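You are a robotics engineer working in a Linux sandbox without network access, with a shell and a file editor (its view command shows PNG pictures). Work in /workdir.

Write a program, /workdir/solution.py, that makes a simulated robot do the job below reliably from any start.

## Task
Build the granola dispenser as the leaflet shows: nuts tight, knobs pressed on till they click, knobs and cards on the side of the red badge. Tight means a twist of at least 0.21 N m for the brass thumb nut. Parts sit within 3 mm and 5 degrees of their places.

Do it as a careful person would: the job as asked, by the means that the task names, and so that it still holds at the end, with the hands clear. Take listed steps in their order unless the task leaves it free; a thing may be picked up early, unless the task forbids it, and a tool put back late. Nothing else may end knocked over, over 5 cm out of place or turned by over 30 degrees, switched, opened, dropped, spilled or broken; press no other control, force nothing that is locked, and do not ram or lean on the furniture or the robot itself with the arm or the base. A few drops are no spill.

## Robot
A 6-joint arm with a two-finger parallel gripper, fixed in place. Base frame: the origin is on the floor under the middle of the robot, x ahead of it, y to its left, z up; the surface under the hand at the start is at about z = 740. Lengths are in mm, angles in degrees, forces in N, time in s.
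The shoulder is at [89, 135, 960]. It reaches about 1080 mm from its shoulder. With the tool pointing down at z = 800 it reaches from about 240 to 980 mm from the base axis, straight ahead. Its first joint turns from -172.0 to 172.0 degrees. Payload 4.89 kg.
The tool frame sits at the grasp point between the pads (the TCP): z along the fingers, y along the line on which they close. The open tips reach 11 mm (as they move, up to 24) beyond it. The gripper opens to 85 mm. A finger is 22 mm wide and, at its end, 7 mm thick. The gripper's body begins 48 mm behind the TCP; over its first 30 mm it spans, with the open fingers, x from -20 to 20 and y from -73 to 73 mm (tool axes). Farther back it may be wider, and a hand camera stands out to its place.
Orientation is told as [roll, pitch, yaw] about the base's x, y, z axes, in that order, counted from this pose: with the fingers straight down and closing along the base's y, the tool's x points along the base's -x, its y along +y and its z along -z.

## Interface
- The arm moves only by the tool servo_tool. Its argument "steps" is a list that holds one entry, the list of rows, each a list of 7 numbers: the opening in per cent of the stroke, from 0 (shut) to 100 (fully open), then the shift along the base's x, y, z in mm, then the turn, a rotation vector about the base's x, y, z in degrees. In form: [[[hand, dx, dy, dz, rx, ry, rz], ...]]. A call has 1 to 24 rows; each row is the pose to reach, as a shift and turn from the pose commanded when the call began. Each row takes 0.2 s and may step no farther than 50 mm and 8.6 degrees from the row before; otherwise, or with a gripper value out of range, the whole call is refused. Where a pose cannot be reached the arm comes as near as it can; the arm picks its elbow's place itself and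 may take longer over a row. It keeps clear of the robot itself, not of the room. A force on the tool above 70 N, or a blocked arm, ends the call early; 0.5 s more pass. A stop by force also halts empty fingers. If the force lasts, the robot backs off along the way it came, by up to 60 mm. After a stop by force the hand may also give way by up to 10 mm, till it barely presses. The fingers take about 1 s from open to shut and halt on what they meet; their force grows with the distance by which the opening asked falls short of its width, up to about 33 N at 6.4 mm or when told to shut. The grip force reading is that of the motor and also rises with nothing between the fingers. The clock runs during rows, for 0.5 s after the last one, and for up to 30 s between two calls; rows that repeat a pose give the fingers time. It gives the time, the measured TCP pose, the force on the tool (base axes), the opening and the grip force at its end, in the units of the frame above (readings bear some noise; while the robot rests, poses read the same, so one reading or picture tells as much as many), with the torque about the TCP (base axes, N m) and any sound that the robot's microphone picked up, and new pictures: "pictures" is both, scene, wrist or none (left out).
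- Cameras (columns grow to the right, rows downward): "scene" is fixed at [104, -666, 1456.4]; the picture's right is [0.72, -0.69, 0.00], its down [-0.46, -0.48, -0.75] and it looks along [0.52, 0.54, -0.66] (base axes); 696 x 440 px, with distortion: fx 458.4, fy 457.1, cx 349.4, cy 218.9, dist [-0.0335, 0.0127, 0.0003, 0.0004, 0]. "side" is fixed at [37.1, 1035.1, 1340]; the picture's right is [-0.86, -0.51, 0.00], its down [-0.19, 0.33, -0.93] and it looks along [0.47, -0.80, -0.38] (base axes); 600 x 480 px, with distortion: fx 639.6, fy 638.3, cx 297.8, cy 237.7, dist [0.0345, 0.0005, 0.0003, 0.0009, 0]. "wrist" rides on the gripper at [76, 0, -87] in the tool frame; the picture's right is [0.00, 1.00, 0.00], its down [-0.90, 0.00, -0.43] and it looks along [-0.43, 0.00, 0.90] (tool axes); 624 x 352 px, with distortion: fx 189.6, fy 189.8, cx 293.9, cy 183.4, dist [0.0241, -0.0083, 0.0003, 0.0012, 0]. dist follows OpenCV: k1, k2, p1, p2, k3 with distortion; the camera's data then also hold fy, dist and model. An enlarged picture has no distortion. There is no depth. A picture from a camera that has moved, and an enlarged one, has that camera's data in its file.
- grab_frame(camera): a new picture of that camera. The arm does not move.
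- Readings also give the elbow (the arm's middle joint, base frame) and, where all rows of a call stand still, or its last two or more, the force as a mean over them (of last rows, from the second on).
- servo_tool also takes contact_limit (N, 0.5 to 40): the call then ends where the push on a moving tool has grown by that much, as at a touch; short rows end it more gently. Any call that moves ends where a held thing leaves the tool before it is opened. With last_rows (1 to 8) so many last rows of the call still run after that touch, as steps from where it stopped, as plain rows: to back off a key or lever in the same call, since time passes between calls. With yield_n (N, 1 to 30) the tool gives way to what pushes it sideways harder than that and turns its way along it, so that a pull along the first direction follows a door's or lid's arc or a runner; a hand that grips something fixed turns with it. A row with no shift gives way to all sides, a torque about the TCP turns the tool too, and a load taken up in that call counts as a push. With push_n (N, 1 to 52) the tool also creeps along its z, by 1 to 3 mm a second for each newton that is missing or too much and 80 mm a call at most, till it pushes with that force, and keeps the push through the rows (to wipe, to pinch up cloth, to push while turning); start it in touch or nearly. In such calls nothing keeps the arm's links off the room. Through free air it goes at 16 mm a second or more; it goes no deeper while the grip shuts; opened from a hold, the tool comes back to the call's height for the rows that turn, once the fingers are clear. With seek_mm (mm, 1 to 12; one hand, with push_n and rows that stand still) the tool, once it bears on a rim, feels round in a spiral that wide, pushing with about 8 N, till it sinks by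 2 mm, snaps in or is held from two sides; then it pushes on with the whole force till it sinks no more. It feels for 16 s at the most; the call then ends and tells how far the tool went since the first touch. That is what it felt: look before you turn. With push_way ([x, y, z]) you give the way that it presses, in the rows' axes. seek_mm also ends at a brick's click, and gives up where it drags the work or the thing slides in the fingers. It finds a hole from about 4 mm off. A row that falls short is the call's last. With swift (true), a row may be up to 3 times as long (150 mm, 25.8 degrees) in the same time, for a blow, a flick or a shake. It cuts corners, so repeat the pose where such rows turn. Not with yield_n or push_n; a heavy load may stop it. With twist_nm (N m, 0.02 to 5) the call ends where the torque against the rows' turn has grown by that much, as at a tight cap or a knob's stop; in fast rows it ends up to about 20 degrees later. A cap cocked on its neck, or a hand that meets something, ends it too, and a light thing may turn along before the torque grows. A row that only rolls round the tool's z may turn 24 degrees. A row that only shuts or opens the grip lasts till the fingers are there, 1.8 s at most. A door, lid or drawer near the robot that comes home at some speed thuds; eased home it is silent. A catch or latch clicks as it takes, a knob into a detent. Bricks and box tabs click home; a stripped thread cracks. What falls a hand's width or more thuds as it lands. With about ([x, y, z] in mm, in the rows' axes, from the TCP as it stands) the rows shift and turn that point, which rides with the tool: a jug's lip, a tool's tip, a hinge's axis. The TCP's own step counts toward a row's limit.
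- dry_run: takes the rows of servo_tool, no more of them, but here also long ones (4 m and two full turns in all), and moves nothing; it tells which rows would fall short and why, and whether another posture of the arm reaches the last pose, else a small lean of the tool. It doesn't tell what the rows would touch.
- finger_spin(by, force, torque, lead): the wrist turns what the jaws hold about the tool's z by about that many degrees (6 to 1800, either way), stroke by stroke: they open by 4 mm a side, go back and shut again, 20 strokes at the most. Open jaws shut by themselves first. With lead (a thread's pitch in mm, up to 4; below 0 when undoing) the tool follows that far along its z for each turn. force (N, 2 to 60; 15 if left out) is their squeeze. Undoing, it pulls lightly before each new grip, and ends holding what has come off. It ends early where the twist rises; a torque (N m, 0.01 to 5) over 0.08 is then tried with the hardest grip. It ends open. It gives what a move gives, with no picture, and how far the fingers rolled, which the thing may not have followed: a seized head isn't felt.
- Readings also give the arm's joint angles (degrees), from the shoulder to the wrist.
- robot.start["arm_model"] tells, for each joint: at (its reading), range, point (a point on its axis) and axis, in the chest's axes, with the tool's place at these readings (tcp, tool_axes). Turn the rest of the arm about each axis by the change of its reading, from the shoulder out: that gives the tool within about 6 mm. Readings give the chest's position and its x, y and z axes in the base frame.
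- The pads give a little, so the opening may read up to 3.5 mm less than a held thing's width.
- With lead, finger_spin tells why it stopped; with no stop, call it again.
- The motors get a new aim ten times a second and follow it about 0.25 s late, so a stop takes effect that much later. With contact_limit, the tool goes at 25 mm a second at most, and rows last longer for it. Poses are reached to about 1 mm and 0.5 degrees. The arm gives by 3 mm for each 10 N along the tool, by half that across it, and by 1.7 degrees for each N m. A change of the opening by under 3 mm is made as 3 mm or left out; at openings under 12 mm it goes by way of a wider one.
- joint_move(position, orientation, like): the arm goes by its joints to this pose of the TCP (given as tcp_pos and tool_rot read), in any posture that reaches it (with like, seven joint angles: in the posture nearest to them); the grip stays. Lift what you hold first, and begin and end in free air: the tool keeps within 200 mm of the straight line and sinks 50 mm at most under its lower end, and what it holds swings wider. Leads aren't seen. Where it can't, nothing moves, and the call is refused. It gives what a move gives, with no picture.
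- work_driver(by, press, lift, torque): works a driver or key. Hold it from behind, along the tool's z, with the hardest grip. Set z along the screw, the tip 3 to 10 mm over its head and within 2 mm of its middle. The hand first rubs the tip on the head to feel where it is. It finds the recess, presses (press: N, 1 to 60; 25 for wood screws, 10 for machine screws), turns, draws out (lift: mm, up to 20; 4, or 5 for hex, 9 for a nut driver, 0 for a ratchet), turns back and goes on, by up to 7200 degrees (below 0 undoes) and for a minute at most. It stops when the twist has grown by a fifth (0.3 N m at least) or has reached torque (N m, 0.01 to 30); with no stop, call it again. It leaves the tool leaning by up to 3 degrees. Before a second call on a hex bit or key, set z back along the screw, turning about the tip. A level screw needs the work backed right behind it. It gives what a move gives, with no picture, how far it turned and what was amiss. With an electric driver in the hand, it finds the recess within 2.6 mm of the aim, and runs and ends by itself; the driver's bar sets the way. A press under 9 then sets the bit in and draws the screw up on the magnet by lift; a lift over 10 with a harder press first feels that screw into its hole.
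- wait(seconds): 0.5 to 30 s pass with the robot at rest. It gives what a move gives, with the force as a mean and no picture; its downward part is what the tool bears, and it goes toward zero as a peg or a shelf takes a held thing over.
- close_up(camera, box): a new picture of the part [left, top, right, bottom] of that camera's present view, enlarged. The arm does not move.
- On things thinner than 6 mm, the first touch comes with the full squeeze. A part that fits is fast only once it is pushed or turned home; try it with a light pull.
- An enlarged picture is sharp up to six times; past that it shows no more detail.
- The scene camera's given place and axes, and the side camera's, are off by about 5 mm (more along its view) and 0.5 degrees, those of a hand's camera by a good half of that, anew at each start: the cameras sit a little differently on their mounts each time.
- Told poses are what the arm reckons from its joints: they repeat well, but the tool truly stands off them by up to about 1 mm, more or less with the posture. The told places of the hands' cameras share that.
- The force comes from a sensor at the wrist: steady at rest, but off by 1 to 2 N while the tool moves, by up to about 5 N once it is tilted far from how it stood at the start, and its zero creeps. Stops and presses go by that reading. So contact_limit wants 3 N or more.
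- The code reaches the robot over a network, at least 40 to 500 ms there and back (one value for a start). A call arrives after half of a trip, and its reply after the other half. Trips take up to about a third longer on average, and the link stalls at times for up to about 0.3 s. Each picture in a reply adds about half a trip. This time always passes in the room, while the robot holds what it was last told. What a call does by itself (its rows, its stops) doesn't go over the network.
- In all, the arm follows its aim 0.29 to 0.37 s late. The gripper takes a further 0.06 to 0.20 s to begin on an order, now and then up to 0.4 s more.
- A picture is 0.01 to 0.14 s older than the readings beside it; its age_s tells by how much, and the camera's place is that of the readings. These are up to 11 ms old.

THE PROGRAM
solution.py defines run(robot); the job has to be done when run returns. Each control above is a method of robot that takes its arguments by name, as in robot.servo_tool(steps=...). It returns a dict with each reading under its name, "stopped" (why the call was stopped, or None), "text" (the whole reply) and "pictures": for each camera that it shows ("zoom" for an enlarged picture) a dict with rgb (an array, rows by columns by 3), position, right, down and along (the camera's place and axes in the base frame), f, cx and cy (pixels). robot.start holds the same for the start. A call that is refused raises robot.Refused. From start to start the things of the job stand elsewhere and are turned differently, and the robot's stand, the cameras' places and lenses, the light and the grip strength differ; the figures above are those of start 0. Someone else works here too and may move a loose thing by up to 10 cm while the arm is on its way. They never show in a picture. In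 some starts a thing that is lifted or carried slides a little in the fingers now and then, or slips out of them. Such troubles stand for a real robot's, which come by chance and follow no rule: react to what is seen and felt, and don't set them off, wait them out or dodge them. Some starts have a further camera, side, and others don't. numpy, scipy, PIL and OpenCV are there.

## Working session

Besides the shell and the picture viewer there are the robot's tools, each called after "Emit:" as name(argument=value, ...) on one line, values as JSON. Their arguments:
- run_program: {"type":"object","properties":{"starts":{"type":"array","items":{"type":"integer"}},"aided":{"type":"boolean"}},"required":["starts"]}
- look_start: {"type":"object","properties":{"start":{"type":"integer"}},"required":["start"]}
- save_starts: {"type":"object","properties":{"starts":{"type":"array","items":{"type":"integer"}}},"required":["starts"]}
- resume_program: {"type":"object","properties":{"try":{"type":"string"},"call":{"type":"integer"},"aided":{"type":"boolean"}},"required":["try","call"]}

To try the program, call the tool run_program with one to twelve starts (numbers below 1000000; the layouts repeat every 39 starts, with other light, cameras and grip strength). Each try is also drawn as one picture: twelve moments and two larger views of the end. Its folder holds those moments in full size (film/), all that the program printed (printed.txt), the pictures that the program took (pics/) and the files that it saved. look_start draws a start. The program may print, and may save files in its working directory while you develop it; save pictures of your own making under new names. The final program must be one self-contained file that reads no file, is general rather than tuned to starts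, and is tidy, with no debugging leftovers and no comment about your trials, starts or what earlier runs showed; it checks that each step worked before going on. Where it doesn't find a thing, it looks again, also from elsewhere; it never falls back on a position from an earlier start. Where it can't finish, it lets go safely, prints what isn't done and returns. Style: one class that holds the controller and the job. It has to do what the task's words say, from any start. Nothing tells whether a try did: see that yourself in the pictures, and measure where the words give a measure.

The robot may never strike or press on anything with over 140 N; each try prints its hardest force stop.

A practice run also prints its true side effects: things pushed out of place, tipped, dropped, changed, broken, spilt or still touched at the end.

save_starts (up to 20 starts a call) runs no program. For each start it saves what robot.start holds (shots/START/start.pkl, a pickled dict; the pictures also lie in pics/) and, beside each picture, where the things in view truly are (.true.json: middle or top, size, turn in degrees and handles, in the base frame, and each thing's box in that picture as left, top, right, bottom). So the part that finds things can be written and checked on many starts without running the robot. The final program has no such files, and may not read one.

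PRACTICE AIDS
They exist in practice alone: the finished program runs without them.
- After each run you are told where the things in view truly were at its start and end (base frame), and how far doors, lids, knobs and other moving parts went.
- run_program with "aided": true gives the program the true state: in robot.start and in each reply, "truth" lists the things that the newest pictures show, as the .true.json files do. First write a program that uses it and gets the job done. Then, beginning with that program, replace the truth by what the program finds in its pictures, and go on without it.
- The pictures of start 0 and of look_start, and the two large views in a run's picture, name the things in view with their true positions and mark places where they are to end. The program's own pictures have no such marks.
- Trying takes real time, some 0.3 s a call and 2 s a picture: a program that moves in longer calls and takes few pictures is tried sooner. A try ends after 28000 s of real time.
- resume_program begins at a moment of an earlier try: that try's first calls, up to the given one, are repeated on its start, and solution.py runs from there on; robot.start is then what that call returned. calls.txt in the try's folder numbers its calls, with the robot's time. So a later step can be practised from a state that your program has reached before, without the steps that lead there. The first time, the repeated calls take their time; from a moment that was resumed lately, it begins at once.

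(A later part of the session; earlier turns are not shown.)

Emit:
run_program(starts=[1,6,7,8,11,12])

```text
start 1: the program ran to its end; ended at 1259 s after 499 calls; force stops 0; side effects: none; picture: runs/029_start1/film.png
truly, at the start (base frame, mm): crumb catcher middle [567.0, -67.0, 748.0], turned 91.0 degrees; wooden bridge middle [657.0, -114.0, 745.0], turned -93.0 degrees; dispenser chute middle [711.0, 108.0, 758.0], turned -88.0 degrees; wheel housing middle [742.0, 303.0, 770.0], turned -180.0 degrees; hopper seal middle [632.0, 302.0, 747.0], turned -82.0 degrees; clear hopper middle [826.0, 140.0, 792.0], turned -88.0 degrees; hopper lid middle [856.0, 269.0, 754.0], turned -20.0 degrees; paddle wheel middle [575.0, 89.0, 759.0], turned -89.0 degrees; orange granola card middle [591.0, -481.0, 771.0], turned -89.0 degrees; dispenser chute middle [997.0, -371.0, 758.0], turned 151.0 degrees; wheel housing middle [662.0, -389.0, 770.0], turned -98.0 degrees; hopper seal middle [721.0, -557.0, 747.0], turned -58.0 degrees; clear hopper middle [954.0, -173.0, 792.0], turned -159.0 degrees; hopper lid middle [864.0, -565.0, 754.0], turned -20.0 degrees; paddle wheel middle [646.0, -305.0, 759.0], turned -96.0 degrees; teal muesli card middle [635.0, -480.0, 771.0], turned -89.0 degrees
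truly, at the end (base frame, mm): crumb catcher middle [795.0, -100.0, 759.0], turned 90.0 degrees; wooden bridge middle [794.0, -100.0, 843.0], turned -90.0 degrees; dispenser chute middle [794.0, -152.0, 844.0], turned 179.0 degrees; wheel housing middle [793.0, -152.0, 885.0], turned 90.0 degrees; hopper seal middle [793.0, -152.0, 917.0], turned -91.0 degrees; clear hopper middle [793.0, -157.0, 964.0], turned -1.0 degrees; hopper lid middle [856.0, 269.0, 754.0], turned -20.0 degrees; paddle wheel middle [783.0, -151.0, 888.0], turned -90.0 degrees; orange granola card middle [591.0, -481.0, 771.0], turned -89.0 degrees; dispenser chute middle [795.0, -49.0, 844.0], turned 90.0 degrees; wheel housing middle [794.0, -49.0, 885.0], turned 0.0 degrees; hopper seal middle [795.0, -49.0, 917.0], turned 0.0 degrees; clear hopper middle [954.0, -173.0, 792.0], turned -159.0 degrees; hopper lid middle [864.0, -565.0, 754.0], turned -20.0 degrees; paddle wheel middle [794.0, -40.0, 888.0], turned -180.0 degrees; teal muesli card middle [635.0, -480.0, 771.0], turned -89.0 degrees
While fitting the knob: the knob could not be picked up.
While fitting the hopper: the hopper slipped out of the fingers.
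While fitting the hopper: no clear way for the arm.
While fitting the hopper: no clear way for the arm.
While fitting the hopper: no clear way for the arm.
While fitting the hopper: no clear way for the arm.
While fitting the hopper: no clear way for the arm.
While fitting the hopper: no clear way for the arm.
While fitting the hopper: no clear way for the arm.
While fitting the hopper: no clear way for the arm.
While fitting the hopper: no clear way for the arm.
Stopped: the hopper could not be fitted.
Not done: right hopper, left card, right card, left lid, right lid.

start 6: the program ran to its end; ended at 1312 s after 520 calls; force stops 0; side effects: none; picture: runs/029_start6/film.png
truly, at the start (base frame, mm): crumb catcher middle [562.0, -71.0, 748.0], turned -91.0 degrees; wooden bridge middle [658.0, -29.0, 745.0], turned -94.0 degrees; dispenser chute middle [916.0, -121.0, 758.0], turned -109.0 degrees; wheel housing middle [704.0, 169.0, 770.0], turned -69.0 degrees; hopper seal middle [587.0, 302.0, 747.0], turned -173.0 degrees; clear hopper middle [812.0, 188.0, 792.0], turned 86.0 degrees; hopper lid middle [836.0, 358.0, 754.0], turned 21.0 degrees; paddle wheel middle [597.0, 145.0, 759.0], turned -98.0 degrees; orange granola card middle [592.0, -426.0, 771.0], turned -54.0 degrees; dispenser chute middle [764.0, -254.0, 758.0], turned 13.0 degrees; wheel housing middle [588.0, -542.0, 770.0], turned 63.0 degrees; hopper seal middle [717.0, -514.0, 747.0], turned 69.0 degrees; clear hopper middle [885.0, -276.0, 792.0], turned -95.0 degrees; hopper lid middle [902.0, -481.0, 754.0], turned -56.0 degrees; paddle wheel middle [610.0, -232.0, 759.0], turned -102.0 degrees; teal muesli card middle [628.0, -400.0, 771.0], turned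 -54.0 degrees
truly, at the end (base frame, mm): crumb catcher middle [796.0, -51.0, 759.0], turned -90.0 degrees; wooden bridge middle [796.0, -50.0, 843.0], turned -90.0 degrees; dispenser chute middle [796.0, -102.0, 844.0], turned 180.0 degrees; wheel housing middle [797.0, -102.0, 885.0], turned -180.0 degrees; hopper seal middle [743.0, 71.0, 758.0], turned -164.0 degrees; clear hopper middle [812.0, 188.0, 792.0], turned 86.0 degrees; hopper lid middle [836.0, 358.0, 754.0], turned 21.0 degrees; paddle wheel middle [798.0, -111.0, 888.0], turned 0.0 degrees; orange granola card middle [592.0, -426.0, 771.0], turned -54.0 degrees; dispenser chute middle [797.0, 1.0, 844.0], turned -90.0 degrees; wheel housing middle [797.0, 1.0, 885.0], turned 90.0 degrees; hopper seal middle [797.0, -102.0, 917.0], turned 90.0 degrees; clear hopper middle [885.0, -276.0, 792.0], turned -95.0 degrees; hopper lid middle [902.0, -481.0, 754.0], turned -56.0 degrees; paddle wheel middle [807.0, 1.0, 888.0], turned 90.0 degrees; teal muesli card middle [628.0, -400.0, 771.0], turned -54.0 degrees
While fitting the chute: the chute could not be picked up.
While fitting the seal: the seal slipped out of the fingers.
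While fitting the seal: no clear way for the arm.
While fitting the seal: no clear way for the arm.
While fitting the seal: no clear way for the arm.
While fitting the seal: no clear way for the arm.
While fitting the seal: no clear way for the arm.
While fitting the seal: no clear way for the arm.
While fitting the seal: no clear way for the arm.
While fitting the seal: no clear way for the arm.
While fitting the seal: no clear way for the arm.
Stopped: the seal could not be fitted.
Stopped: no clear way for the arm.
Not done: right seal, left hopper, right hopper, left card, right card, left lid, right lid.

start 7: the program ran to its end; ended at 1825 s after 663 calls; force stops 0; side effects: none; picture: runs/029_start7/film.png
truly, at the start (base frame, mm): crumb catcher middle [567.0, -22.0, 748.0], turned -88.0 degrees; wooden bridge middle [665.0, -51.0, 745.0], turned -90.0 degrees; dispenser chute middle [732.0, 137.0, 758.0], turned -86.0 degrees; wheel housing middle [670.0, 253.0, 770.0], turned 92.0 degrees; hopper seal middle [644.0, 361.0, 747.0], turned -77.0 degrees; clear hopper middle [844.0, 174.0, 792.0], turned 19.0 degrees; hopper lid middle [824.0, 347.0, 754.0], turned -164.0 degrees; paddle wheel middle [568.0, 142.0, 759.0], turned -69.0 degrees; orange granola card middle [546.0, -405.0, 771.0], turned -109.0 degrees; dispenser chute middle [708.0, -237.0, 758.0], turned -105.0 degrees; wheel housing middle [1034.0, -311.0, 770.0], turned 174.0 degrees; hopper seal middle [571.0, -533.0, 747.0], turned 6.0 degrees; clear hopper middle [824.0, -279.0, 792.0], turned -91.0 degrees; hopper lid middle [770.0, -426.0, 754.0], turned -46.0 degrees; paddle wheel middle [602.0, -232.0, 759.0], turned -97.0 degrees; teal muesli card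 middle [588.0, -419.0, 771.0], turned -109.0 degrees
truly, at the end (base frame, mm): crumb catcher middle [796.0, -52.0, 759.0], turned -90.0 degrees; wooden bridge middle [795.0, -50.0, 843.0], turned -90.0 degrees; dispenser chute middle [796.0, -102.0, 844.0], turned 180.0 degrees; wheel housing middle [796.0, -102.0, 885.0], turned 90.0 degrees; hopper seal middle [796.0, -102.0, 917.0], turned -90.0 degrees; clear hopper middle [796.0, -106.0, 964.0], turned 0.0 degrees; hopper lid middle [796.0, -101.0, 1023.0], turned 180.0 degrees; paddle wheel middle [806.0, -102.0, 888.0], turned 90.0 degrees; orange granola card middle [797.0, -151.0, 1014.0], turned -1.0 degrees; dispenser chute middle [795.0, 1.0, 844.0], turned -180.0 degrees; wheel housing middle [794.0, 1.0, 885.0], turned 179.0 degrees; hopper seal middle [795.0, 1.0, 917.0], turned -1.0 degrees; clear hopper middle [794.0, -3.0, 964.0], turned 0.0 degrees; hopper lid middle [794.0, 0.0, 1023.0], turned 0.0 degrees; paddle wheel middle [795.0, 14.0, 888.0], turned 179.0 degrees; teal muesli card middle [795.0, -47.0, 1014.0], turned 0.0 degrees
The dispenser is built.

start 8: the program ran to its end; ended at 2127 s after 693 calls; force stops 0; side effects: none; picture: runs/029_start8/film.png
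truly, at the start (base frame, mm): crumb catcher middle [556.0, -145.0, 748.0], turned -87.0 degrees; wooden bridge middle [668.0, -102.0, 745.0], turned -83.0 degrees; dispenser chute middle [729.0, 84.0, 758.0], turned -98.0 degrees; wheel housing middle [672.0, 198.0, 770.0], turned 2.0 degrees; hopper seal middle [689.0, 306.0, 747.0], turned 83.0 degrees; clear hopper middle [840.0, 147.0, 792.0], turned -71.0 degrees; hopper lid middle [812.0, 276.0, 754.0], turned -98.0 degrees; paddle wheel middle [607.0, 119.0, 759.0], turned -82.0 degrees; orange granola card middle [633.0, -502.0, 771.0], turned -52.0 degrees; dispenser chute middle [942.0, -164.0, 758.0], turned 91.0 degrees; wheel housing middle [753.0, -354.0, 770.0], turned -90.0 degrees; hopper seal middle [613.0, -609.0, 747.0], turned -103.0 degrees; clear hopper middle [902.0, -341.0, 792.0], turned -28.0 degrees; hopper lid middle [913.0, -510.0, 754.0], turned -53.0 degrees; paddle wheel middle [625.0, -310.0, 759.0], turned -94.0 degrees; teal muesli card middle [668.0, -475.0, 771.0], turned -52.0 degrees
truly, at the end (base frame, mm): crumb catcher middle [795.0, -100.0, 759.0], turned -90.0 degrees; wooden bridge middle [795.0, -100.0, 843.0], turned -90.0 degrees; dispenser chute middle [795.0, -151.0, 844.0], turned -180.0 degrees; wheel housing middle [796.0, -150.0, 885.0], turned 0.0 degrees; hopper seal middle [796.0, -150.0, 917.0], turned 90.0 degrees; clear hopper middle [800.0, -150.0, 964.0], turned 92.0 degrees; hopper lid middle [797.0, -151.0, 1023.0], turned -88.0 degrees; paddle wheel middle [795.0, -162.0, 888.0], turned 0.0 degrees; orange granola card middle [844.0, -150.0, 1014.0], turned 92.0 degrees; dispenser chute middle [796.0, -47.0, 844.0], turned 0.0 degrees; wheel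 housing middle [796.0, -48.0, 885.0], turned -90.0 degrees; hopper seal middle [796.0, -48.0, 917.0], turned 0.0 degrees; clear hopper middle [796.0, -44.0, 964.0], turned -180.0 degrees; hopper lid middle [796.0, -49.0, 1023.0], turned 1.0 degrees; paddle wheel middle [805.0, -48.0, 888.0], turned 90.0 degrees; teal muesli card middle [796.0, 1.0, 1014.0], turned -180.0 degrees
While fitting the bridge: the bridge could not be picked up.
While fitting the nut: the nut slipped out of the fingers.
While fitting the chute: the chute slipped out of the fingers.
The dispenser is built.

start 11: the program ran to its end; ended at 1689 s after 653 calls; force stops 0; side effects: none; picture: runs/029_start11/film.png
truly, at the start (base frame, mm): crumb catcher middle [904.0, -37.0, 748.0], turned 89.0 degrees; wooden bridge middle [785.0, -58.0, 745.0], turned 86.0 degrees; dispenser chute middle [692.0, -268.0, 758.0], turned 15.0 degrees; wheel housing middle [782.0, -366.0, 770.0], turned -5.0 degrees; hopper seal middle [750.0, -465.0, 747.0], turned 132.0 degrees; clear hopper middle [593.0, -268.0, 792.0], turned 179.0 degrees; hopper lid middle [627.0, -411.0, 754.0], turned 88.0 degrees; paddle wheel middle [818.0, -248.0, 759.0], turned 85.0 degrees; orange granola card middle [874.0, 340.0, 771.0], turned 75.0 degrees; dispenser chute middle [643.0, 169.0, 758.0], turned 98.0 degrees; wheel housing middle [702.0, 275.0, 770.0], turned 90.0 degrees; hopper seal middle [693.0, 397.0, 747.0], turned 93.0 degrees; clear hopper middle [520.0, 188.0, 792.0], turned -34.0 degrees; hopper lid middle [577.0, 367.0, 754.0], turned -5.0 degrees; paddle wheel middle [814.0, 185.0, 759.0], turned 87.0 degrees; teal muesli card middle [832.0, 351.0, 771.0], turned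 75.0 degrees
truly, at the end (base frame, mm): crumb catcher middle [656.0, -50.0, 759.0], turned 90.0 degrees; wooden bridge middle [656.0, -50.0, 843.0], turned 90.0 degrees; dispenser chute middle [655.0, -102.0, 844.0], turned -90.0 degrees; wheel housing middle [655.0, -102.0, 885.0], turned -90.0 degrees; hopper seal middle [654.0, -102.0, 917.0], turned -180.0 degrees; clear hopper middle [658.0, -102.0, 964.0], turned 90.0 degrees; hopper lid middle [654.0, -102.0, 1023.0], turned 90.0 degrees; paddle wheel middle [668.0, -101.0, 888.0], turned 90.0 degrees; orange granola card middle [702.0, -102.0, 1014.0], turned 90.0 degrees; dispenser chute middle [656.0, 1.0, 844.0], turned 1.0 degrees; wheel housing middle [656.0, 1.0, 885.0], turned 91.0 degrees; hopper seal middle [657.0, 1.0, 917.0], turned 91.0 degrees; clear hopper middle [656.0, -3.0, 964.0], turned 2.0 degrees; hopper lid middle [655.0, 0.0, 1023.0], turned -88.0 degrees; paddle wheel middle [665.0, 1.0, 888.0], turned 92.0 degrees; teal muesli card middle [657.0, -48.0, 1014.0], turned 2.0 degrees
While fitting the nut: the nut could not be picked up.
The dispenser is built.

start 12: the program ran to its end; ended at 950 s after 591 calls; force stops 0; side effects: gd nut1 on the floor; picture: runs/029_start12/film.png
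truly, at the start (base frame, mm): crumb catcher middle [564.0, 40.0, 748.0], turned -85.0 degrees; wooden bridge middle [668.0, 62.0, 745.0], turned -95.0 degrees; dispenser chute middle [691.0, 247.0, 758.0], turned -171.0 degrees; wheel housing middle [598.0, 342.0, 770.0], turned 70.0 degrees; hopper seal middle [725.0, 390.0, 747.0], turned -73.0 degrees; clear hopper middle [857.0, 277.0, 792.0], turned 154.0 degrees; hopper lid middle [858.0, 424.0, 754.0], turned 60.0 degrees; paddle wheel middle [594.0, 249.0, 759.0], turned -77.0 degrees; orange granola card middle [572.0, -373.0, 771.0], turned -87.0 degrees; dispenser chute middle [640.0, -268.0, 758.0], turned -64.0 degrees; wheel housing middle [755.0, -157.0, 770.0], turned -72.0 degrees; hopper seal middle [733.0, -362.0, 747.0], turned 115.0 degrees; clear hopper middle [904.0, -173.0, 792.0], turned -120.0 degrees; hopper lid middle [860.0, -374.0, 754.0], turned -72.0 degrees; paddle wheel middle [592.0, -126.0, 759.0], turned -64.0 degrees; teal muesli card middle [616.0, -371.0, 771.0], turned -87.0 degrees
truly, at the end (base frame, mm): crumb catcher middle [796.0, 50.0, 759.0], turned -90.0 degrees; wooden bridge middle [795.0, 50.0, 843.0], turned -90.0 degrees; dispenser chute middle [691.0, 247.0, 758.0], turned -171.0 degrees; wheel housing middle [598.0, 342.0, 770.0], turned 70.0 degrees; hopper seal middle [725.0, 390.0, 747.0], turned -73.0 degrees; clear hopper middle [857.0, 277.0, 792.0], turned 154.0 degrees; hopper lid middle [858.0, 424.0, 754.0], turned 60.0 degrees; paddle wheel middle [594.0, 249.0, 759.0], turned -77.0 degrees; orange granola card middle [572.0, -373.0, 771.0], turned -87.0 degrees; dispenser chute middle [640.0, -268.0, 758.0], turned -64.0 degrees; wheel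 housing middle [755.0, -157.0, 770.0], turned -72.0 degrees; hopper seal middle [733.0, -362.0, 747.0], turned 115.0 degrees; clear hopper middle [904.0, -173.0, 792.0], turned -120.0 degrees; hopper lid middle [860.0, -374.0, 754.0], turned -72.0 degrees; paddle wheel middle [592.0, -126.0, 759.0], turned -64.0 degrees; teal muesli card middle [616.0, -371.0, 771.0], turned -87.0 degrees
While fitting the nut: the nut slipped out of the fingers.
While fitting the nut: the nut is not to be found.
While fitting the nut: the nut is not to be found.
While fitting the nut: the nut is not to be found.
While fitting the nut: the nut is not to be found.
While fitting the nut: the nut is not to be found.
While fitting the nut: the nut is not to be found.
While fitting the nut: the nut is not to be found.
While fitting the nut: the nut is not to be found.
Stopped: the nut could not be fitted.
Not done: left nut, right nut, left chute, right chute, left housing, right housing, left wheel, right wheel, left knob, right knob, left seal, right seal, left hopper, right hopper, left card, right card, left lid, right lid.
```

```bash
cd /workdir/dev && python3 an.py 029 900; for s in 1 6 12; do grep -B4 -m1 "slipped" /workdir/runs/029_start$s/log.txt | cut -c1-170; done
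```

```text
029_start1 calls 498 Not done: right hopper, left card, right | wheel1 probes3; knob1@342 knob 0.04#91; 
   knob1@344 knob could not be picked up; s280@356 knob(691,-327,750)t2 0.56/0.98/9.6; s30@364 knob(691,-327,750)t0 0.76/1.00/19.0#92; seal1@431 housing 0.48#113; 
   hopper-1@454 hopper slipped out of the fingers; s280@466 hopper(825,112,792)t0 0.52/0.71/44.1; s30@475 hopper(825,112,792)t0 0.53/0.62/48.6#120; 
   hopper1@498 lear way for the arm; 
   hopper1@498 lear way for the arm; 
   hopper1@498 lear way for the arm; 
   hopper1@498 lear way for the arm; 
   hopper1@498 lear way for the arm; 
   hopper1@498 lear way for the arm; 
   hopper1@498 lear way for the arm; 
   hopper1@498 lear way for the arm; 
   hopper1@498 lear way for the arm
029_start11 calls 652 The dispenser is built. | @145 take nut 15>15 t0 c6; @165 take nut 0>0 t0 c1; nut1@171 nut 0.10#31; 
   nut1@173 nut could not be picked up; s280@185 nut(341,202,748)t3 0.73/0.85/9.7; s30@191 nut(341,202,748)t4 0.84/0.95/14.5#32; @383 take knob 30>60 t90 c36; s280@417 knob(736,-265,756)t90 0.63/1.00/8.3; s30@423 knob(736,-265,757)t90 0.64/1.00/12.4#100; @427 take knob 0>0 t90 c2; card1 probes6
029_start12 calls 590 Not done: left nut, right nut, left chut | 
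   nut-1@126 nut slipped out of the fingers; s2000@184 nut(942,-870,755)t80 0.35/0.36/0.7; 
   nut-1@184 nut is not to be found; s280@196 nut(614,251,751)t162 0.24/0.00/-0.0; s2000@242 nut(774,-709,749)t162 0.36/0.14/0.5; 
   nut-1@242 nut is not to be found; s2000@300 nut(771,-706,747)t8 0.43/0.14/0.7; 
   nut-1@300 nut is not to be found; s280@312 nut(598,240,754)t120 0.00/0.33/0.0; s2000@358 nut(941,-870,754)t82 0.34/0.38/0.5; 
   nut-1@358 nut is not to be found; s2000@416 nut(924,-866,755)t48 0.32/0.24/0.2; 
   nut-1@416 nut is not to be found; neighbour hopper 0.45; s2000@474 nut(771,-699,754)t30 0.31/0.17/0.0; 
   nut-1@474 nut is not to be found; s2000@532 nut(943,-872,753)t99 0.41/0.40/1.1; 
   nut-1@532 nut is not to be found; s2000@590 nut(770,-693,756)t31 0.34/0.17/0.3; 
   nut-1@590 nut is not to be found
029_start6 calls 517 Not done: right seal, left hopper, right | chute-1@169 chute 0.09#33; 
   chute-1@171 chute could not be picked up; s280@183 chute(899,-49,757)t1 0.60/0.95/21.1; s30@191 chute(898,-49,758)t0 0.86/0.99/52.3#34; @367 take knob 30>60 t90 c16; s280@400 knob(629,-268,758)t91 0.57/0.99/7.7; s30@408 knob(629,-268,757)t91 0.65/0.96/13.4#95; @412 take knob 0>1 t90 c0; seal-1@451 hand 0.41#107; seal-1@451 hand 0.31#108; seal-1@451 hand 0.41#109; 
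   seal-1@451 seal slipped out of the fingers; s280@463 seal(742,71,758)t21 0.80/0.96/17.3; s30@472 seal(742,71,759)t22 0.86/0.99/25.4#110; seal-1@486 housing 0.49#116; @495 take seal 16>6 t0 c16; 
   seal1@507 lear way for the arm; 
   seal1@508 lear way for the arm; 
   seal1@509 lear way for the arm; 
   seal1@510 lear way for the arm; 
   seal1@511 lear way for the arm; 
   seal1@512 lear way for the arm; 
   seal1@513 lear way for the arm; 
   seal1@514 lear way for the arm; 
   seal1@515 lea
029_start7 calls 662 The dispenser is built. | @304 take knob 30>60 t90 c15; s280@338 knob(706,255,758)t91 0.62/0.98/9.2; s30@346 knob(706,255,758)t90 0.58/0.97/10.5#87; @350 take knob 0>0 t90 c2; card1 probes8; lid-1 probes6; lid1 probes10
029_start8 calls 692 The dispenser is built. | bridge0@99 bridge 0.21#12; 
   bridge0@101 bridge could not be picked up; s280@113 bridge(607,-44,744)t1 0.71/0.80/49.0; s30@121 bridge(608,-44,745)t0 0.80/0.88/62.4#13; 
   nut-1@161 nut slipped out of the fingers; s280@173 nut(604,286,749)t1 0.73/0.70/9.1; s30@181 nut(604,286,748)t2 0.80/0.89/14.3#27; 
   chute-1@247 chute slipped out of the fingers; s280@259 chute(730,80,758)t0 0.62/0.99/26.3; s30@267 chute(730,80,758)t0 0.77/0.97/44.1#46; housing-1@325 hand 0.41#69; @432 take knob 30>60 t90 c16; s280@466 knob(662,-286,755)t90 0.59/0.99/5.9; s30@474 knob(662,-285,757)t90 0.66/1.00/13.2#111; knob1@478 wheel 0.49#112; @479 take knob 0>0 t90 c2
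 449    measure hopper moved [ 0.47 -0.13  0.  ] r[0.   0.   0.14] 0.6 #118
 449    grasp off plan [-0.01  0.1   0.54] r[-0.2   0.25 -0.31]
 449    in hand [-0.09  0.09  0.2 ] r[-0.   -0.05 -0.  ] 0.6 #119
 452    stop stopped in row 13: the held thing left the tool; the commanded pose is now the measured one [ 0.1  1.  -0.7] heard: thud
 454 TROUBLE the hopper slipped out of the fingers
 449    stop stopped in row 20: the held thing left the tool; the commanded pose is now the measured one [-0.6  1.1 -0.8] heard: thud
 451    in hand [ 2.25  1.54 -1.82] r[ 0.   -3.63 -0.  ] 0.41 #107
 451    in hand [  2.08   0.   -19.05] r[  0.   -23.07  -0.  ] 0.31 #108
 451    in hand [0.82 1.43 2.56] r[-0.    4.99 -0.  ] 0.41 #109
 451 TROUBLE the seal slipped out of the fingers
 121    measure nut moved [0.37 0.05 0.  ] r[0. 0. 0.] 0.84 #20
 121    grasp off plan [-0.2  -0.48  0.12] r[ 0.2  -0.09 -0.02]
 121    in hand [0.02 0.03 0.19] r[0.   2.85 0.  ] 0.89 #21
 124    stop stopped in row 10: the held thing left the tool; the commanded pose is now the measured one [0.6 1.2 0. ] heard: thud, thud
 126 TROUBLE the nut slipped out of the fingers
```

```bash
cd /workdir/dev && wc -l geo.py parts.py body.py find.py ctl.py job.py dbg.py && cat mk.sh && cat job.py
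```

```text
  359 geo.py
  195 parts.py
  198 body.py
  308 find.py
  234 ctl.py
  503 job.py
   44 dbg.py
 1841 total
cd /workdir/dev; python3 build.py geo.py parts.py body.py find.py ctl.py job.py dbg.py
    # ------------------------------------------------------------ finding the kit

    @property
    def corner(self):
        return np.array([*PLAN_CORNER, self.table])

    def all(self, name):
        return [thing for thing in self.things if thing.kind == name]

    def sweep(self, aside=0.0):
        """Pictures of all the table that the arm can reach, row by row."""
        rows = [[(x + aside / 2, y + aside) for y in (range(600, -601, -300), range(-450, 451, 300))[row % 2]]
                for row, x in enumerate(range(340, 1000, 160))]
        return self.scan([(np.array([*point, self.table]), 450) for point in sum(rows, [])])

    def survey(self):
        """Finds the table, the kit's parts, the leaflet and whatever else stands about."""
        views = []
        for aside in (0, 110):
            views += self.sweep(aside)
            masks = bare_masks(views)
            bare = seen_bare(views, masks, plan_points(self.corner, PLAN_SIZE))
            self.top = table_top(bare)
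            found = detect(views, {name: count for name, (count, _) in KIT.items()}, self.corner, grown(self.top, 15))
            missing = [name for name, (count, _) in KIT.items() for _ in range(count - sum(t.kind == name for t in found))]
            if not missing:
                break
        if 'stand' in missing or 'bridge' in missing:
            raise Trouble('not found: ' + ', '.join(missing))
        stand = next(thing for thing in found if thing.kind == 'stand')
        found += find_leaflet(bare | covered(found, self.corner, PLAN_SIZE, 4), self.corner, stand.T[:3, 3])
        found += strangers(views, masks, self.top & ~bare & ~covered(found, self.corner, PLAN_SIZE, 18), self.corner)
        found += [thing_of(name, stand.T, doubtful=True) for name in missing]
        self.things = found + [thing_of('card', stand.T, slot=slot, side=side, colour=colour)
                               for slot, side, colour in zip(SLOTS, (-1, 1), (ORANGE, TEAL))]
        self.sort_cards()
        log('found', [(t.kind, *t.T[:2, 3].round(), round(yaw_of(t.T))) for t in found], missing)  # dev
        return views

    def calibrate(self):
        """Learns how the camera truly sits on the hand, and the table's height, by seeing the bridge from all sides."""
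        bridge, = self.all('bridge')
        sights = [(0, 0, 380), (0, 30, 270), (0, -25, 270), (90, 0, 270), (170, 0, 270), (0, 0, 250), (-90, 0, 270)]
        views = self.scan([(bridge.T[:3, 3], height, yaw, tilt) for yaw, tilt, height in sights], points_of(bridge))
        if len(views) < 5:
            return False
        T, correction = calibration(bridge.shape, bridge.T, views)
        log('calibration', fmt(T), fmt(correction), np.array([fit(bridge.shape, T, [view], 1.0)[1] for view in views]))  # dev
        if min(fit(bridge.shape, T, [view], 1.0)[1] for view in views) < SURE:
            return False
        for thing in self.things:
            thing.T = pose(z=T[2, 3] - self.table) @ thing.T
        self.correction, self.table, bridge.T = correction, T[2, 3], pose(*T[:3, 3], yaw_of(T))
        return True

    def prepare(self):
        """Finds everything, calibrates the camera and corrects the places that were found before that."""
        for _ in range(3):
            views = self.survey()
            if self.calibrate():
                break
        else:
            raise Trouble('the camera could not be calibrated')
        for view in views:
            view.T = view.told @ self.correction
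        for thing in self.others():
            if thing.kind in KIT and thing.kind != 'bridge':
                T, score = fit(thing.shape, thing.T, showing(views, thing.T[:3, 3]), 8, FLAT if KINDS[thing.kind].period else (0, 1))
                thing.T = T if score > 0.3 else thing.T
        self.sort_cards()
        self.built['stand', 0], = self.all('stand')

    def locate_stand(self, yaw):
        """Measures the stand by its two studs, each from close above."""
        stand = self.built['stand', 0]
        studs = [thing_of('stud', stand.T @ pose(side * STUD_X)) for side in (-1, 1)]
        seen = all(self.measure(stud, self.scan([(apply(stud.T, Z * STUD_TOP), 140, yaw)], points_of(stud)), 4) for stud in studs)
        left, right = (stud.T[:3, 3] for stud in studs)
        log('   studs apart', np.linalg.norm(right - left))  # dev
        if not seen or abs(np.linalg.norm(right - left) - 2 * STUD_X) > 2:
            stand.doubtful = True
            raise Trouble('the stand is not where it was')
        stand.T = pose(*(left + right) / 2, np.degrees(np.arctan2(*(right - left)[1::-1])))
        self.built['stud', -1], self.built['stud', 1] = studs

    def sort_cards(self):
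        """Keeps the cards that are still in the holder with it."""
        holder, = self.all('holder')
        cards = [card for card in self.all('card') if card.slot is not None]
        holder.shape = holder_shape([card.slot for card in cards])
        for card in cards:
            card.T = holder.T @ card.slot

    # ------------------------------------------------------------ finding what has been moved or has fallen

    def sightings(self, thing, views, centre, radius, levels, hunches=()):
        """Where the views may show the thing within radius of centre, its lowest point so high above the table."""
        low, high = (np.clip((centre[:2] + side * radius - PLAN_CORNER) / CELL, 0, PLAN_SIZE).astype(int) for side in (-1, 1))
        corner, known = self.corner + (*CELL * low, levels[0]), [t for t in self.others(thing) if t.shape]
        table = (grown(self.top, 15) & ~covered(self.all('easel'), self.corner, PLAN_SIZE, 0))[low[0]:high[0], low[1]:high[1]]
        if not table.size or not views:
            return []
        allowed = np.array([table & (level < 8 or covered(known, corner, table.shape, 30, self.table + level - 12))
                            for level in levels])
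        allowed = allowed[:max(1, allowed.any((1, 2)).sum())]
        found, distinct = lying(thing, [discount(view, known) for view in views], corner, allowed, self.table, hunches), []
        for option in found:
            if all(np.linalg.norm(middle_of(thing.shape, option.T) - middle_of(thing.shape, other.T)) > 25 for other in distinct):
                distinct.append(option)
        for o in distinct[:3]: log('   sighting', thing.kind, radius, levels, middle_of(thing.shape, o.T), 'tilt %.0f share %.2f colour %.2f merit %.1f' % (tilt_of(o.T), o.share, o.colour, o.merit))  # dev
        return distinct

    def guesses(self, thing, views):
        """Where a lost thing may be: where it was going or coming from, near by, on something else, or anywhere."""
        last = thing.T
        yield from (T for T in thing.likely if apart(T, last) < 70)
        for radius, levels in ((280, range(0, 16, LAYER)), (130, range(16, 290, LAYER)), (2000, range(0, 4, LAYER))):
            options = self.sightings(thing, views if radius < 2000 else self.sweep(), last[:3, 3], radius, levels)
            yield from (option.T for option in options[:3] if option.merit > 2)

    def confirm(self, thing, guess):
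        """Looks closely at a guess from several sides; tells whether the thing is there and notes how it lies."""
        middle, size = middle_of(thing.shape, guess), np.linalg.norm(np.ptp(corners_of(thing.shape), axis=0)) / 2
        level = max(0, int(corners_of(thing.shape, guess)[:, 2].min() - self.table) - 8)
        views = self.scan([(middle, 170 + size, yaw, tilt) for yaw, tilt in ((90, 22), (0, 0), (0, 28), (-90, 22))],
                          middle + (size + 25) * np.vstack([np.eye(3), -np.eye(3)]))
        options = self.sightings(thing, views, middle, 30, range(level, level + 28, LAYER), [guess])
        if options: log('   confirm', thing.kind, len(views), fmt(options[0].T), keep=(thing.shape, views[len(views) // 2], options[0].T))  # dev
        if not options or options[0].share < (FAINT if thing.kind == 'hopper' else 0.48) or options[0].colour < 0.25 or options[0].merit < 4:
            return False
        thing.T, thing.doubtful = right_way_up(thing.kind, options[0].T, views, self.table), False
        self.things = [t for t in self.things if t.kind != 'stranger' or apart(t.T, thing.T) > 30]
        if thing.kind == 'card' and in_place(thing, self.all('holder')[0].T @ SLOTS[thing.side > 0]):
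            thing.slot = SLOTS[thing.side > 0]
        self.sort_cards()
        return True

    def look_for(self, thing):
        """Finds a thing that isn't where it was thought to be, and any loose neighbours that have moved as well."""
        log('look for', thing.kind, fmt(thing.T))  # dev
        last = np.array([*thing.T[:2, 3], self.table])
        views = self.scan([(last + (x, y * way, 0), 380) for x, way in ((-140, 1), (0, -1), (140, 1)) for y in (-90, 90)])
        moved = []
        for other in self.others():
            seeing = showing(views, other.T[:3, 3])
            if other.kind in KIT and other.kind != 'stand' and not other.built and len(seeing) > 1 and apart(other.T, thing.T) < 220:
                score = fit_lying(other.shape, other.T, [self.screen(view, other) for view in seeing])[1]
                if score < 0.45: log('   neighbour', other.kind, round(score, 2))  # dev
                moved += [other] * bool(score < 0.33)
        for other in moved:
            other.doubtful, other.likely = True, [other.T]
        for other in moved:
            if not any(self.confirm(other, guess) for guess in self.guesses(other, views)):
                other.doubtful = False
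        if not any(self.confirm(thing, guess) for guess in self.guesses(thing, views)):
            raise Trouble(f'the {thing.kind} is not to be found')

    # ------------------------------------------------------------ choosing holds

    def comfort(self, hands, width, boxes):
        """A cost for standing at these poses that grows as things come near; infinite if one can't be taken."""
        rooms = []
        for hand in hands:
            rooms.append(self.room(hand, width, boxes))
            if rooms[-1] is None or min(rooms[-1]) < 0:
                return np.inf
        joints = np.array([posture(self.arm, hand).joints for hand in hands])
        return np.maximum(0, (3, 10, 25) - np.min(rooms, axis=0)) @ (2, 1, 1) + max(0, 28 - joints[:, 2].min()) / 3 + abs(joints[0, 5]) / 50

    def choose(self, part, holds, goals, way_in):
        """The best of these holds with the best of its goals, which the part comes to from way_in; None if none will do."""
        boxes, best, least = self.obstacles(part), None, np.inf
        for hold in sorted(holds, key=lambda hold: hold.cost):
            pick, cost = part.T @ hold.grasp, hold.cost
            if cost < least - 1 and part is not self.held:
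                cost += self.comfort([shift(hold.come * d) @ pick for d in (0, 30, 60, hold.hover)], hold.way.opening, boxes)
                cost += 30 * sum(np.linalg.norm((pick - T)[:3, 3]) < 10 and abs(pick[:3, 1] @ T[:3, 1]) > 0.9 for T in self.blocked)
            for goal, more in goals(hold) if cost < least - 1 else ():
                put = goal @ hold.grasp
                total = cost + more + tilt_of(put) / 10
                if total < least - 1:
                    total += self.comfort([shift(v) @ put for v in (0 * Z, way_in, (*way_in[:2], 70))], hold.way.opening - 2, boxes)
                    if total < least:
                        best, least = Record(**vars(hold), goal=goal, total=total), total
        return best

    def plan_building(self, part, home):
        """A plan to take the part straight to its place; of fallen parts only cards and knobs can have one."""
        if part.kind == 'card' and part.slot is None or part.kind == 'knob' and tilt_of(part.T) > UPRIGHT:
            holds = lying_holds(part)
        else:
            leans = {'nut': (0,), 'knob': (45, 40, 50, 35, 55, -45, 30, 60)}.get(part.kind, LEANS)
            holds = standing_holds(part, leans) if tilt_of(part.T) < UPRIGHT else []
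        return self.choose(part, holds, lambda hold: seats(part, home, hold.grasp), home[:3, 2] * (KINDS[part.kind].depth + 30))

    def plan_parking(self, part, holds):
        """A plan to set the part down on a roomy spot of the table, as nearly upright as may be."""
        cells, places = plan_points(self.corner, PLAN_SIZE), []
        free = self.top & ~covered(self.others(part), self.corner, PLAN_SIZE, 0)
        merit = (np.minimum(CELL * cv2.distanceTransform(np.uint8(free), cv2.DIST_L2, 3), 60 + abs(part_balls(part.kind)[:, :2]).max() * 2)
                 - np.maximum(0, abs(np.linalg.norm((cells - self.arm.root)[..., :2], axis=2) - 560) - 130) / 3
                 - np.linalg.norm(cells - part.T[:3, 3], axis=2) / 30)
        for _ in range(3):
            places.append(cells.reshape(-1, 3)[merit.argmax()])
            merit[np.linalg.norm(cells - places[-1], axis=2) < 60] = -np.inf
        boxes = self.obstacles(part)

        def goals(hold):
            return ((T, cost) for T, cost in parkings(part, places, hold) if gaps(moved_balls(T, part_balls(part.kind)), boxes).min() > 8)
        return self.choose(part, holds, goals, Z * 30)

    # ------------------------------------------------------------ picking up

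    def sighted(self, thing, reach):
        """Corrects the thing's place from a new picture; tells whether it is there and faces as was thought."""
        view = self.look_at(thing)
        if not self.measure(thing, [view], reach):
            return False
        self.sort_cards()
        if thing.kind == 'hopper' and tilt_of(thing.T) < UPRIGHT:
            before, thing.T = thing.T, facing('hopper', thing.T, [view])[0]
            return abs(wrap(yaw_of(thing.T) - yaw_of(before))) < 45
        return True

    def take(self, part, plan):
        """Takes the part up as planned."""
        log('TAKE', part.kind, fmt(part.T), 'lean %.0f -> %.0f' % (tilt_of(part.T @ plan.grasp), tilt_of(plan.goal @ plan.grasp)), 'to tilt %.0f' % tilt_of(plan.goal), plan.goal[:2, 3], 'cost %.1f' % plan.total, 'PARK' * part.parked, 'width', plan.way.width, 't', self.reply['t'])  # dev
        self.plan, mark = plan, part if part.slot is None else self.all('holder')[0]

        def off(distance):
            return shift(plan.come * distance) @ part.T @ plan.grasp

        self.travel(off(plan.hover), plan.way.opening)
        if self.sighted(mark, 7):
            self.line(off(plan.hover))
            if not self.feel(off(plan.near), 5) and self.sighted(mark, 2.5):
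                self.line(off(plan.near))
                if not self.feel(off(0), 5) and self.grip(part, plan.way):
                    self.feel(shift(Z * (KINDS[part.kind].depth * (part.kind == 'card') + 12)) @ self.aim, 15)
                    self.line(shift(Z * 30) @ self.aim, 12)
                    return
            self.blocked.append(off(0))
            self.set_opening(plan.way.opening)
            self.line(shift(plan.come * (plan.hover - (self.aim - off(0))[:3, 3] @ plan.come)) @ self.aim)
        mark.doubtful, mark.parked, mark.likely = True, False, ()
        raise Trouble(f'the {part.kind} could not be picked up')

    def grip(self, part, way):
        """Shuts the fingers on the part and notes how it sits in them; tells whether they have it."""
        card, squeezed = part.kind == 'card', part.kind == 'seal' and way.width > 20
        if card and way.width > 20 and self.feel(shift(Z * -4) @ self.aim, 3):
            self.line(shift(Z * 0.9) @ self.aim)
        self.set_opening(way.width - 7 if squeezed else 0)
        log('   grip', self.width, self.reply['finger_force'], self.force)  # dev
        if squeezed:
            part.shape = placed(part.shape, way.T @ np.diag([1, self.width / way.width, 1, 1]) @ inverse(way.T))
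        elif not -3.6 < self.width - way.width < 1.6 or self.width < 1:
            return False
        view = self.look_at(part)
        self.measure(part, [view], 2.5, (1,) if part.slot is not None else None)
        part.likely, part.slot = [self.plan.goal] * (part.kind != 'knob') + [part.T] * card, None
        part.grasp, part.width, self.held = inverse(part.T) @ view.hand, self.width, part
        log('   grasp off plan', fmt(inverse(self.plan.grasp) @ part.grasp))  # dev
        part.look = self.seen_in_hand(view, inverse(part.grasp), 1.5)[0]
        self.sort_cards()
        return True

    def seen_in_hand(self, view, guess, reach):
        """The held part's pose in the hand's frame as this view shows it, and how well it shows it."""
        pads = pose(z=8 - tip_reach(self.width))
        form = placed(self.held.shape, inverse(pads) @ guess)
        view.blockers = apply(view.hand, view.fingers)
        moved, score = fit(form, view.hand @ pads, [view], reach, (0, 1, 2, 4) if reach < 3 else (0, 2, 4), 1.5 * reach)
        seen = inverse(view.hand) @ moved @ inverse(pads) @ guess
        log('   in hand', fmt(inverse(view.hand @ pads) @ moved), round(score, 2), keep=(self.held.shape, view, view.hand @ seen))  # dev
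        return seen, score

    def keep_hold(self, view):
        """Makes sure that the held part is still in the fingers, and follows it if it has slid there."""
        part = self.held
        there = abs(self.width - part.width) < 1.5
        if there and not (part.kind == 'card' and part.width < 20):
            seen, score = self.seen_in_hand(view, part.look, 1.5)
            if score < SURE + 0.1:
                wide = self.seen_in_hand(view, self.seen_in_hand(view, part.look, 9)[0], 1.5)
                seen, score = wide if wide[1] > score + 0.05 else (seen, score)
            if score >= SURE - 0.1:
                part.grasp, part.look = part.grasp @ part.look @ inverse(seen), seen
            there = score >= SURE - 0.1 or part.kind != 'seal'
        part.T = view.hand @ inverse(part.grasp)
        if not there:
            part.doubtful, part.parked, part.shape, self.held = True, False, KINDS[part.kind].shape, None
            raise Trouble(f'the {part.kind} slipped out of the fingers')

    # ------------------------------------------------------------ putting down

    def line_up(self, support, place):
        """Brings the held part to 4 mm before its way in; returns its pose when home."""
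        part, out = self.held, (support.T @ place)[:3, 2]
        depth, measured = KINDS[part.kind].depth, support.kind in ('stand', 'wheel')
        over = shift(out * (depth + 30)) @ support.T @ place @ part.grasp
        aside = shift(unit(over[:3, 0] * (1, 1, 0)) * 45) @ over
        room = self.room(aside, self.width, self.obstacles(), moved_balls(inverse(part.grasp), part_balls(part.kind)))
        self.travel(aside if not measured and room and min(room) > 8 else over)
        view = self.look_at(part, support)
        self.keep_hold(view)
        if not measured:
            self.measure(support, [view])
        back = shift(support.T[:3, 1] * 4 * (part.kind == 'lid'))
        self.line(back @ shift(out * (depth + 30)) @ support.T @ place @ part.grasp, 15)
        self.feel(back @ shift(out * (depth + 4)) @ support.T @ place @ part.grasp)
        self.keep_hold(self.look_at(part))
        return support.T @ place

    def offset_from(self, home):
        """Where the held part is, in the frame of its pose when home."""
        return (inverse(home) @ self.hand @ inverse(self.held.grasp))[:3, 3]

    def lower(self, home):
        """Feels the held part's way in, following slopes and trying round where it meets a rim; tells whether it is in."""
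        part, out = self.held, home[:3, 2]
        depth = KINDS[part.kind].depth
        past = {'card': -0.5, 'knob': 7}.get(part.kind, 2.5)
        enough = {'card': 12, 'knob': 7}.get(part.kind, np.clip(0.4 * depth, 1.3, 3.5))
        clear = depth + 3
        for probe in SLIT_PROBES if part.kind == 'card' else PROBES:
            self.line(home @ shift(probe + Z * clear) @ part.grasp, 3)
            free = self.force
            for _ in range(4):
                self.feel(home @ shift(probe - Z * past) @ part.grasp)
                log('   short', self.offset_from(home), (self.force - free) @ home[:3, :3])  # dev
                if self.offset_from(home)[2] < enough:
                    return True
                push = (self.force - free) @ home[:3, :3] * (1, 1, 0)
                if np.linalg.norm(push) < 1.2:
                    break
                probe = probe + 0.5 * unit(push)
                self.servo([shift(home[:3, :3] @ unit(push) * 0.5) @ self.aim])
            clear = min(clear, self.offset_from(home)[2] + 3 + 3 * (part.kind == 'knob'))
            self.feel(shift(out * 3) @ self.aim, 10)
        return False

    def bring_home(self, support, place):
        for _ in range(3):
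            home = self.line_up(support, place)
            if self.lower(home):
                return home
            self.feel(home @ pose(z=KINDS[self.held.kind].depth + 10) @ self.held.grasp, 10)
        raise Trouble(f'the {self.held.kind} does not go in')

    def let_go(self, out=Z):
        part, self.held = self.held, None
        part.T, part.shape = self.hand @ inverse(part.grasp), KINDS[part.kind].shape
        self.set_opening(self.plan.way.opening)
        self.feel(shift(out * 25) @ self.aim, 6)
        self.line(shift(Z * 45) @ self.aim)

    def put_down(self, goal):
        """Sets the held part down on the table in this pose; from a tilted one it topples and has to be found again."""
        part = self.held
        self.travel(shift(Z * 30) @ goal @ part.grasp)
        self.keep_hold(self.look_at(part))
        self.line(shift(Z * 25) @ goal @ part.grasp)
        self.feel(shift(Z * -6) @ goal @ part.grasp, 3)
        part.doubtful, part.likely = tilt_of(goal) > UPRIGHT or part.kind == 'card', ()
        self.let_go()
        if not part.doubtful:
            part.T = pose(*part.T[:2, 3], self.table, yaw_of(part.T))

    def seat(self, support, place):
        """Lowers the held part into its place, lets go and sees that it sits there."""
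        part, home = self.held, self.bring_home(support, place)
        self.let_go()
        settle_in(part, home)
        if not self.measure(part, [self.look_at(part)]):
            part.shape, part.built, part.doubtful = KINDS[part.kind].shape, False, True
            raise Trouble(f'the {part.kind} is not seen in its place')

    def screw_on(self, support, place):
        """Sets the held nut on its stud and turns it tight."""
        nut, home, turned = self.held, self.bring_home(support, place), 0
        self.held = None
        for by in (240, 1000, 1000, 1000, 1000):
            turned += self.spin(by=by, torque=0.3, lead=PITCH)
            tight = 'torque' in (self.reply['stopped'] or '')
            if tight:
                break
            self.feel(home @ pose(z=-min(NUT_TRAVEL, PITCH * turned / 360)) @ self.plan.grasp, 10)
        if tight and turned > 1500:
            self.line(shift(Z * 70) @ self.aim)
            return
        if tight:
            self.spin(by=-(turned + 300), lead=-PITCH)
            self.set_opening(self.plan.way.opening)
        nut.T, nut.doubtful = home, True
        self.line(shift(Z * 70) @ self.aim)
        raise Trouble('the nut did not run down its thread')

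    def spin(self, **how):
        """Turns what is between the fingers; returns how far they rolled."""
        reply = self.note(self.robot.finger_spin(force=20, **how))
        log('   spin', self.hand[:3, 3], reply['fingers rolled'], reply['stopped'], reply['moment'])  # dev
        self.aim, self.opening = self.hand.copy(), max(self.width, 36)
        return reply['fingers rolled']

    def press_on(self, support, place):
        """Presses the held knob on its spindle till it clicks."""
        home = self.bring_home(support, place)
        for limit in (4, 6, 8, 10, None):
            if 'snap' in self.reply['text']:
                break
            if limit is None:
                self.feel(home @ pose(z=KNOB_DEPTH + 10) @ self.held.grasp, 15)
                raise Trouble('the knob did not click')
            self.feel(home @ pose(z=-7) @ self.held.grasp, limit)
            log('   short', self.offset_from(home), self.force)  # dev
        self.feel(home @ self.held.grasp, 5)
        log('   back', self.offset_from(home), self.force)  # dev
        self.let_go(self.hand[:3, 2])

    # ------------------------------------------------------------ the job

    def tidy_up(self):
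        """Puts down what is still in the hand after some trouble, and finds what is missing."""
        if self.held:
            self.keep_hold(self.look_at(self.held))
            plan = self.plan_parking(self.held, [Record(way=self.plan.way, grasp=self.held.grasp, cost=0)])
            if plan is None:
                raise Trouble(f'no room to put the {self.held.kind} down')
            self.put_down(plan.goal)
        for thing in self.things:
            if thing.doubtful:
                self.look_for(thing)

    def make_way(self, part, home):
        """Stands the part up where there is room to take it, or else moves a loose part that is in the way."""
        ready = part.parked and abs(tilt_of(part.T) - 90 * (part.kind == 'knob')) < UPRIGHT
        centre = home if ready else part.T
        near = [t for t in self.others(part) if t.kind in KIT and KINDS[t.kind].pinches and not t.built and apart(t.T, centre) < 220]
        for thing in [part] * (not ready) + sorted(near, key=lambda t: apart(t.T, centre) + 200 * t.parked):
            plan = self.plan_parking(thing, lying_holds(thing))
            if plan:
                thing.parked = True
                self.take(thing, plan)
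                self.put_down(plan.goal)
                return
        raise Trouble(f'the {part.kind} is out of reach')

    def step(self, name, side, on, place):
        """Does one step of the leaflet, or what is needed before it can be done."""
        support, stand = self.built.get((on, side)) or self.built[on, 0], self.built['stand', 0]
        home = support.T @ place
        parts = sorted((part for part in self.all(name) if not part.built and part.side != -side or not side),
                       key=lambda part: -side * (inverse(stand.T) @ part.T)[0, 3] - 1000 * (apart(part.T, home) < 60))
        part = parts[0]
        if name in ('nut', 'knob') or not in_place(part, home):
            part, plan = next(((part, plan) for part in parts for plan in [self.plan_building(part, home)] if plan), (part, None))
            if plan is None:
                return self.make_way(part, home)
            spot = inverse(support.T) @ plan.goal
            if on == 'stand':
                self.locate_stand(yaw_of(plan.goal @ plan.grasp))
            if on == 'wheel':
                self.travel(plan.goal @ pose(z=KNOB_DEPTH + 4) @ plan.grasp, plan.way.opening)
                self.measure(support, [self.look_at(support)], 2.5, (0, 2))
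                self.line(shift(Z * 40) @ self.aim @ pose(z=25))
            self.take(part, plan)
            {'nut': self.screw_on, 'knob': self.press_on}.get(name, self.seat)(support, spot)
        if not part.built:
            settle_in(part, support.T @ place @ pose(z=-NUT_TRAVEL * (name == 'nut')))
        self.built[name, side] = part

    def build(self):
        """Goes through the leaflet, trying each step again after trouble."""
        for name, side, on, place in STEPS:
            if (name, side) not in self.built: checkpoint(self, name, side)  # dev
            for _ in range(ATTEMPTS):
                if (name, side) not in self.built:
                    try:
                        self.tidy_up()
                        self.step(name, side, on, place)
                    except Trouble as trouble:
                        log('TROUBLE', trouble)  # dev
                        print(f'While fitting the {name}: {trouble}.')
            if (name, side) not in self.built:
                raise Trouble(f'the {name} could not be fitted')

    def withdraw(self):
        """Lets go of anything still held, after setting it on what is below, and takes the hand away."""
        if self.held:
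            while not self.feel(shift(Z * -40) @ self.aim) and self.aim[2, 3] > self.table:
                continue
            self.let_go()
        self.travel(self.rest)

    def run(self):
        for stage in (lambda: (self.prepare(), self.build()), self.withdraw):
            try:
                stage()
            except (Trouble, self.robot.Refused) as trouble:
                print(f'Stopped: {trouble}.')
        undone = [f'{SIDES[side]}{name}' for name, side, _, _ in STEPS if (name, side) not in self.built]
        print('Not done: ' + ', '.join(undone) + '.' if undone else 'The dispenser is built.')
```

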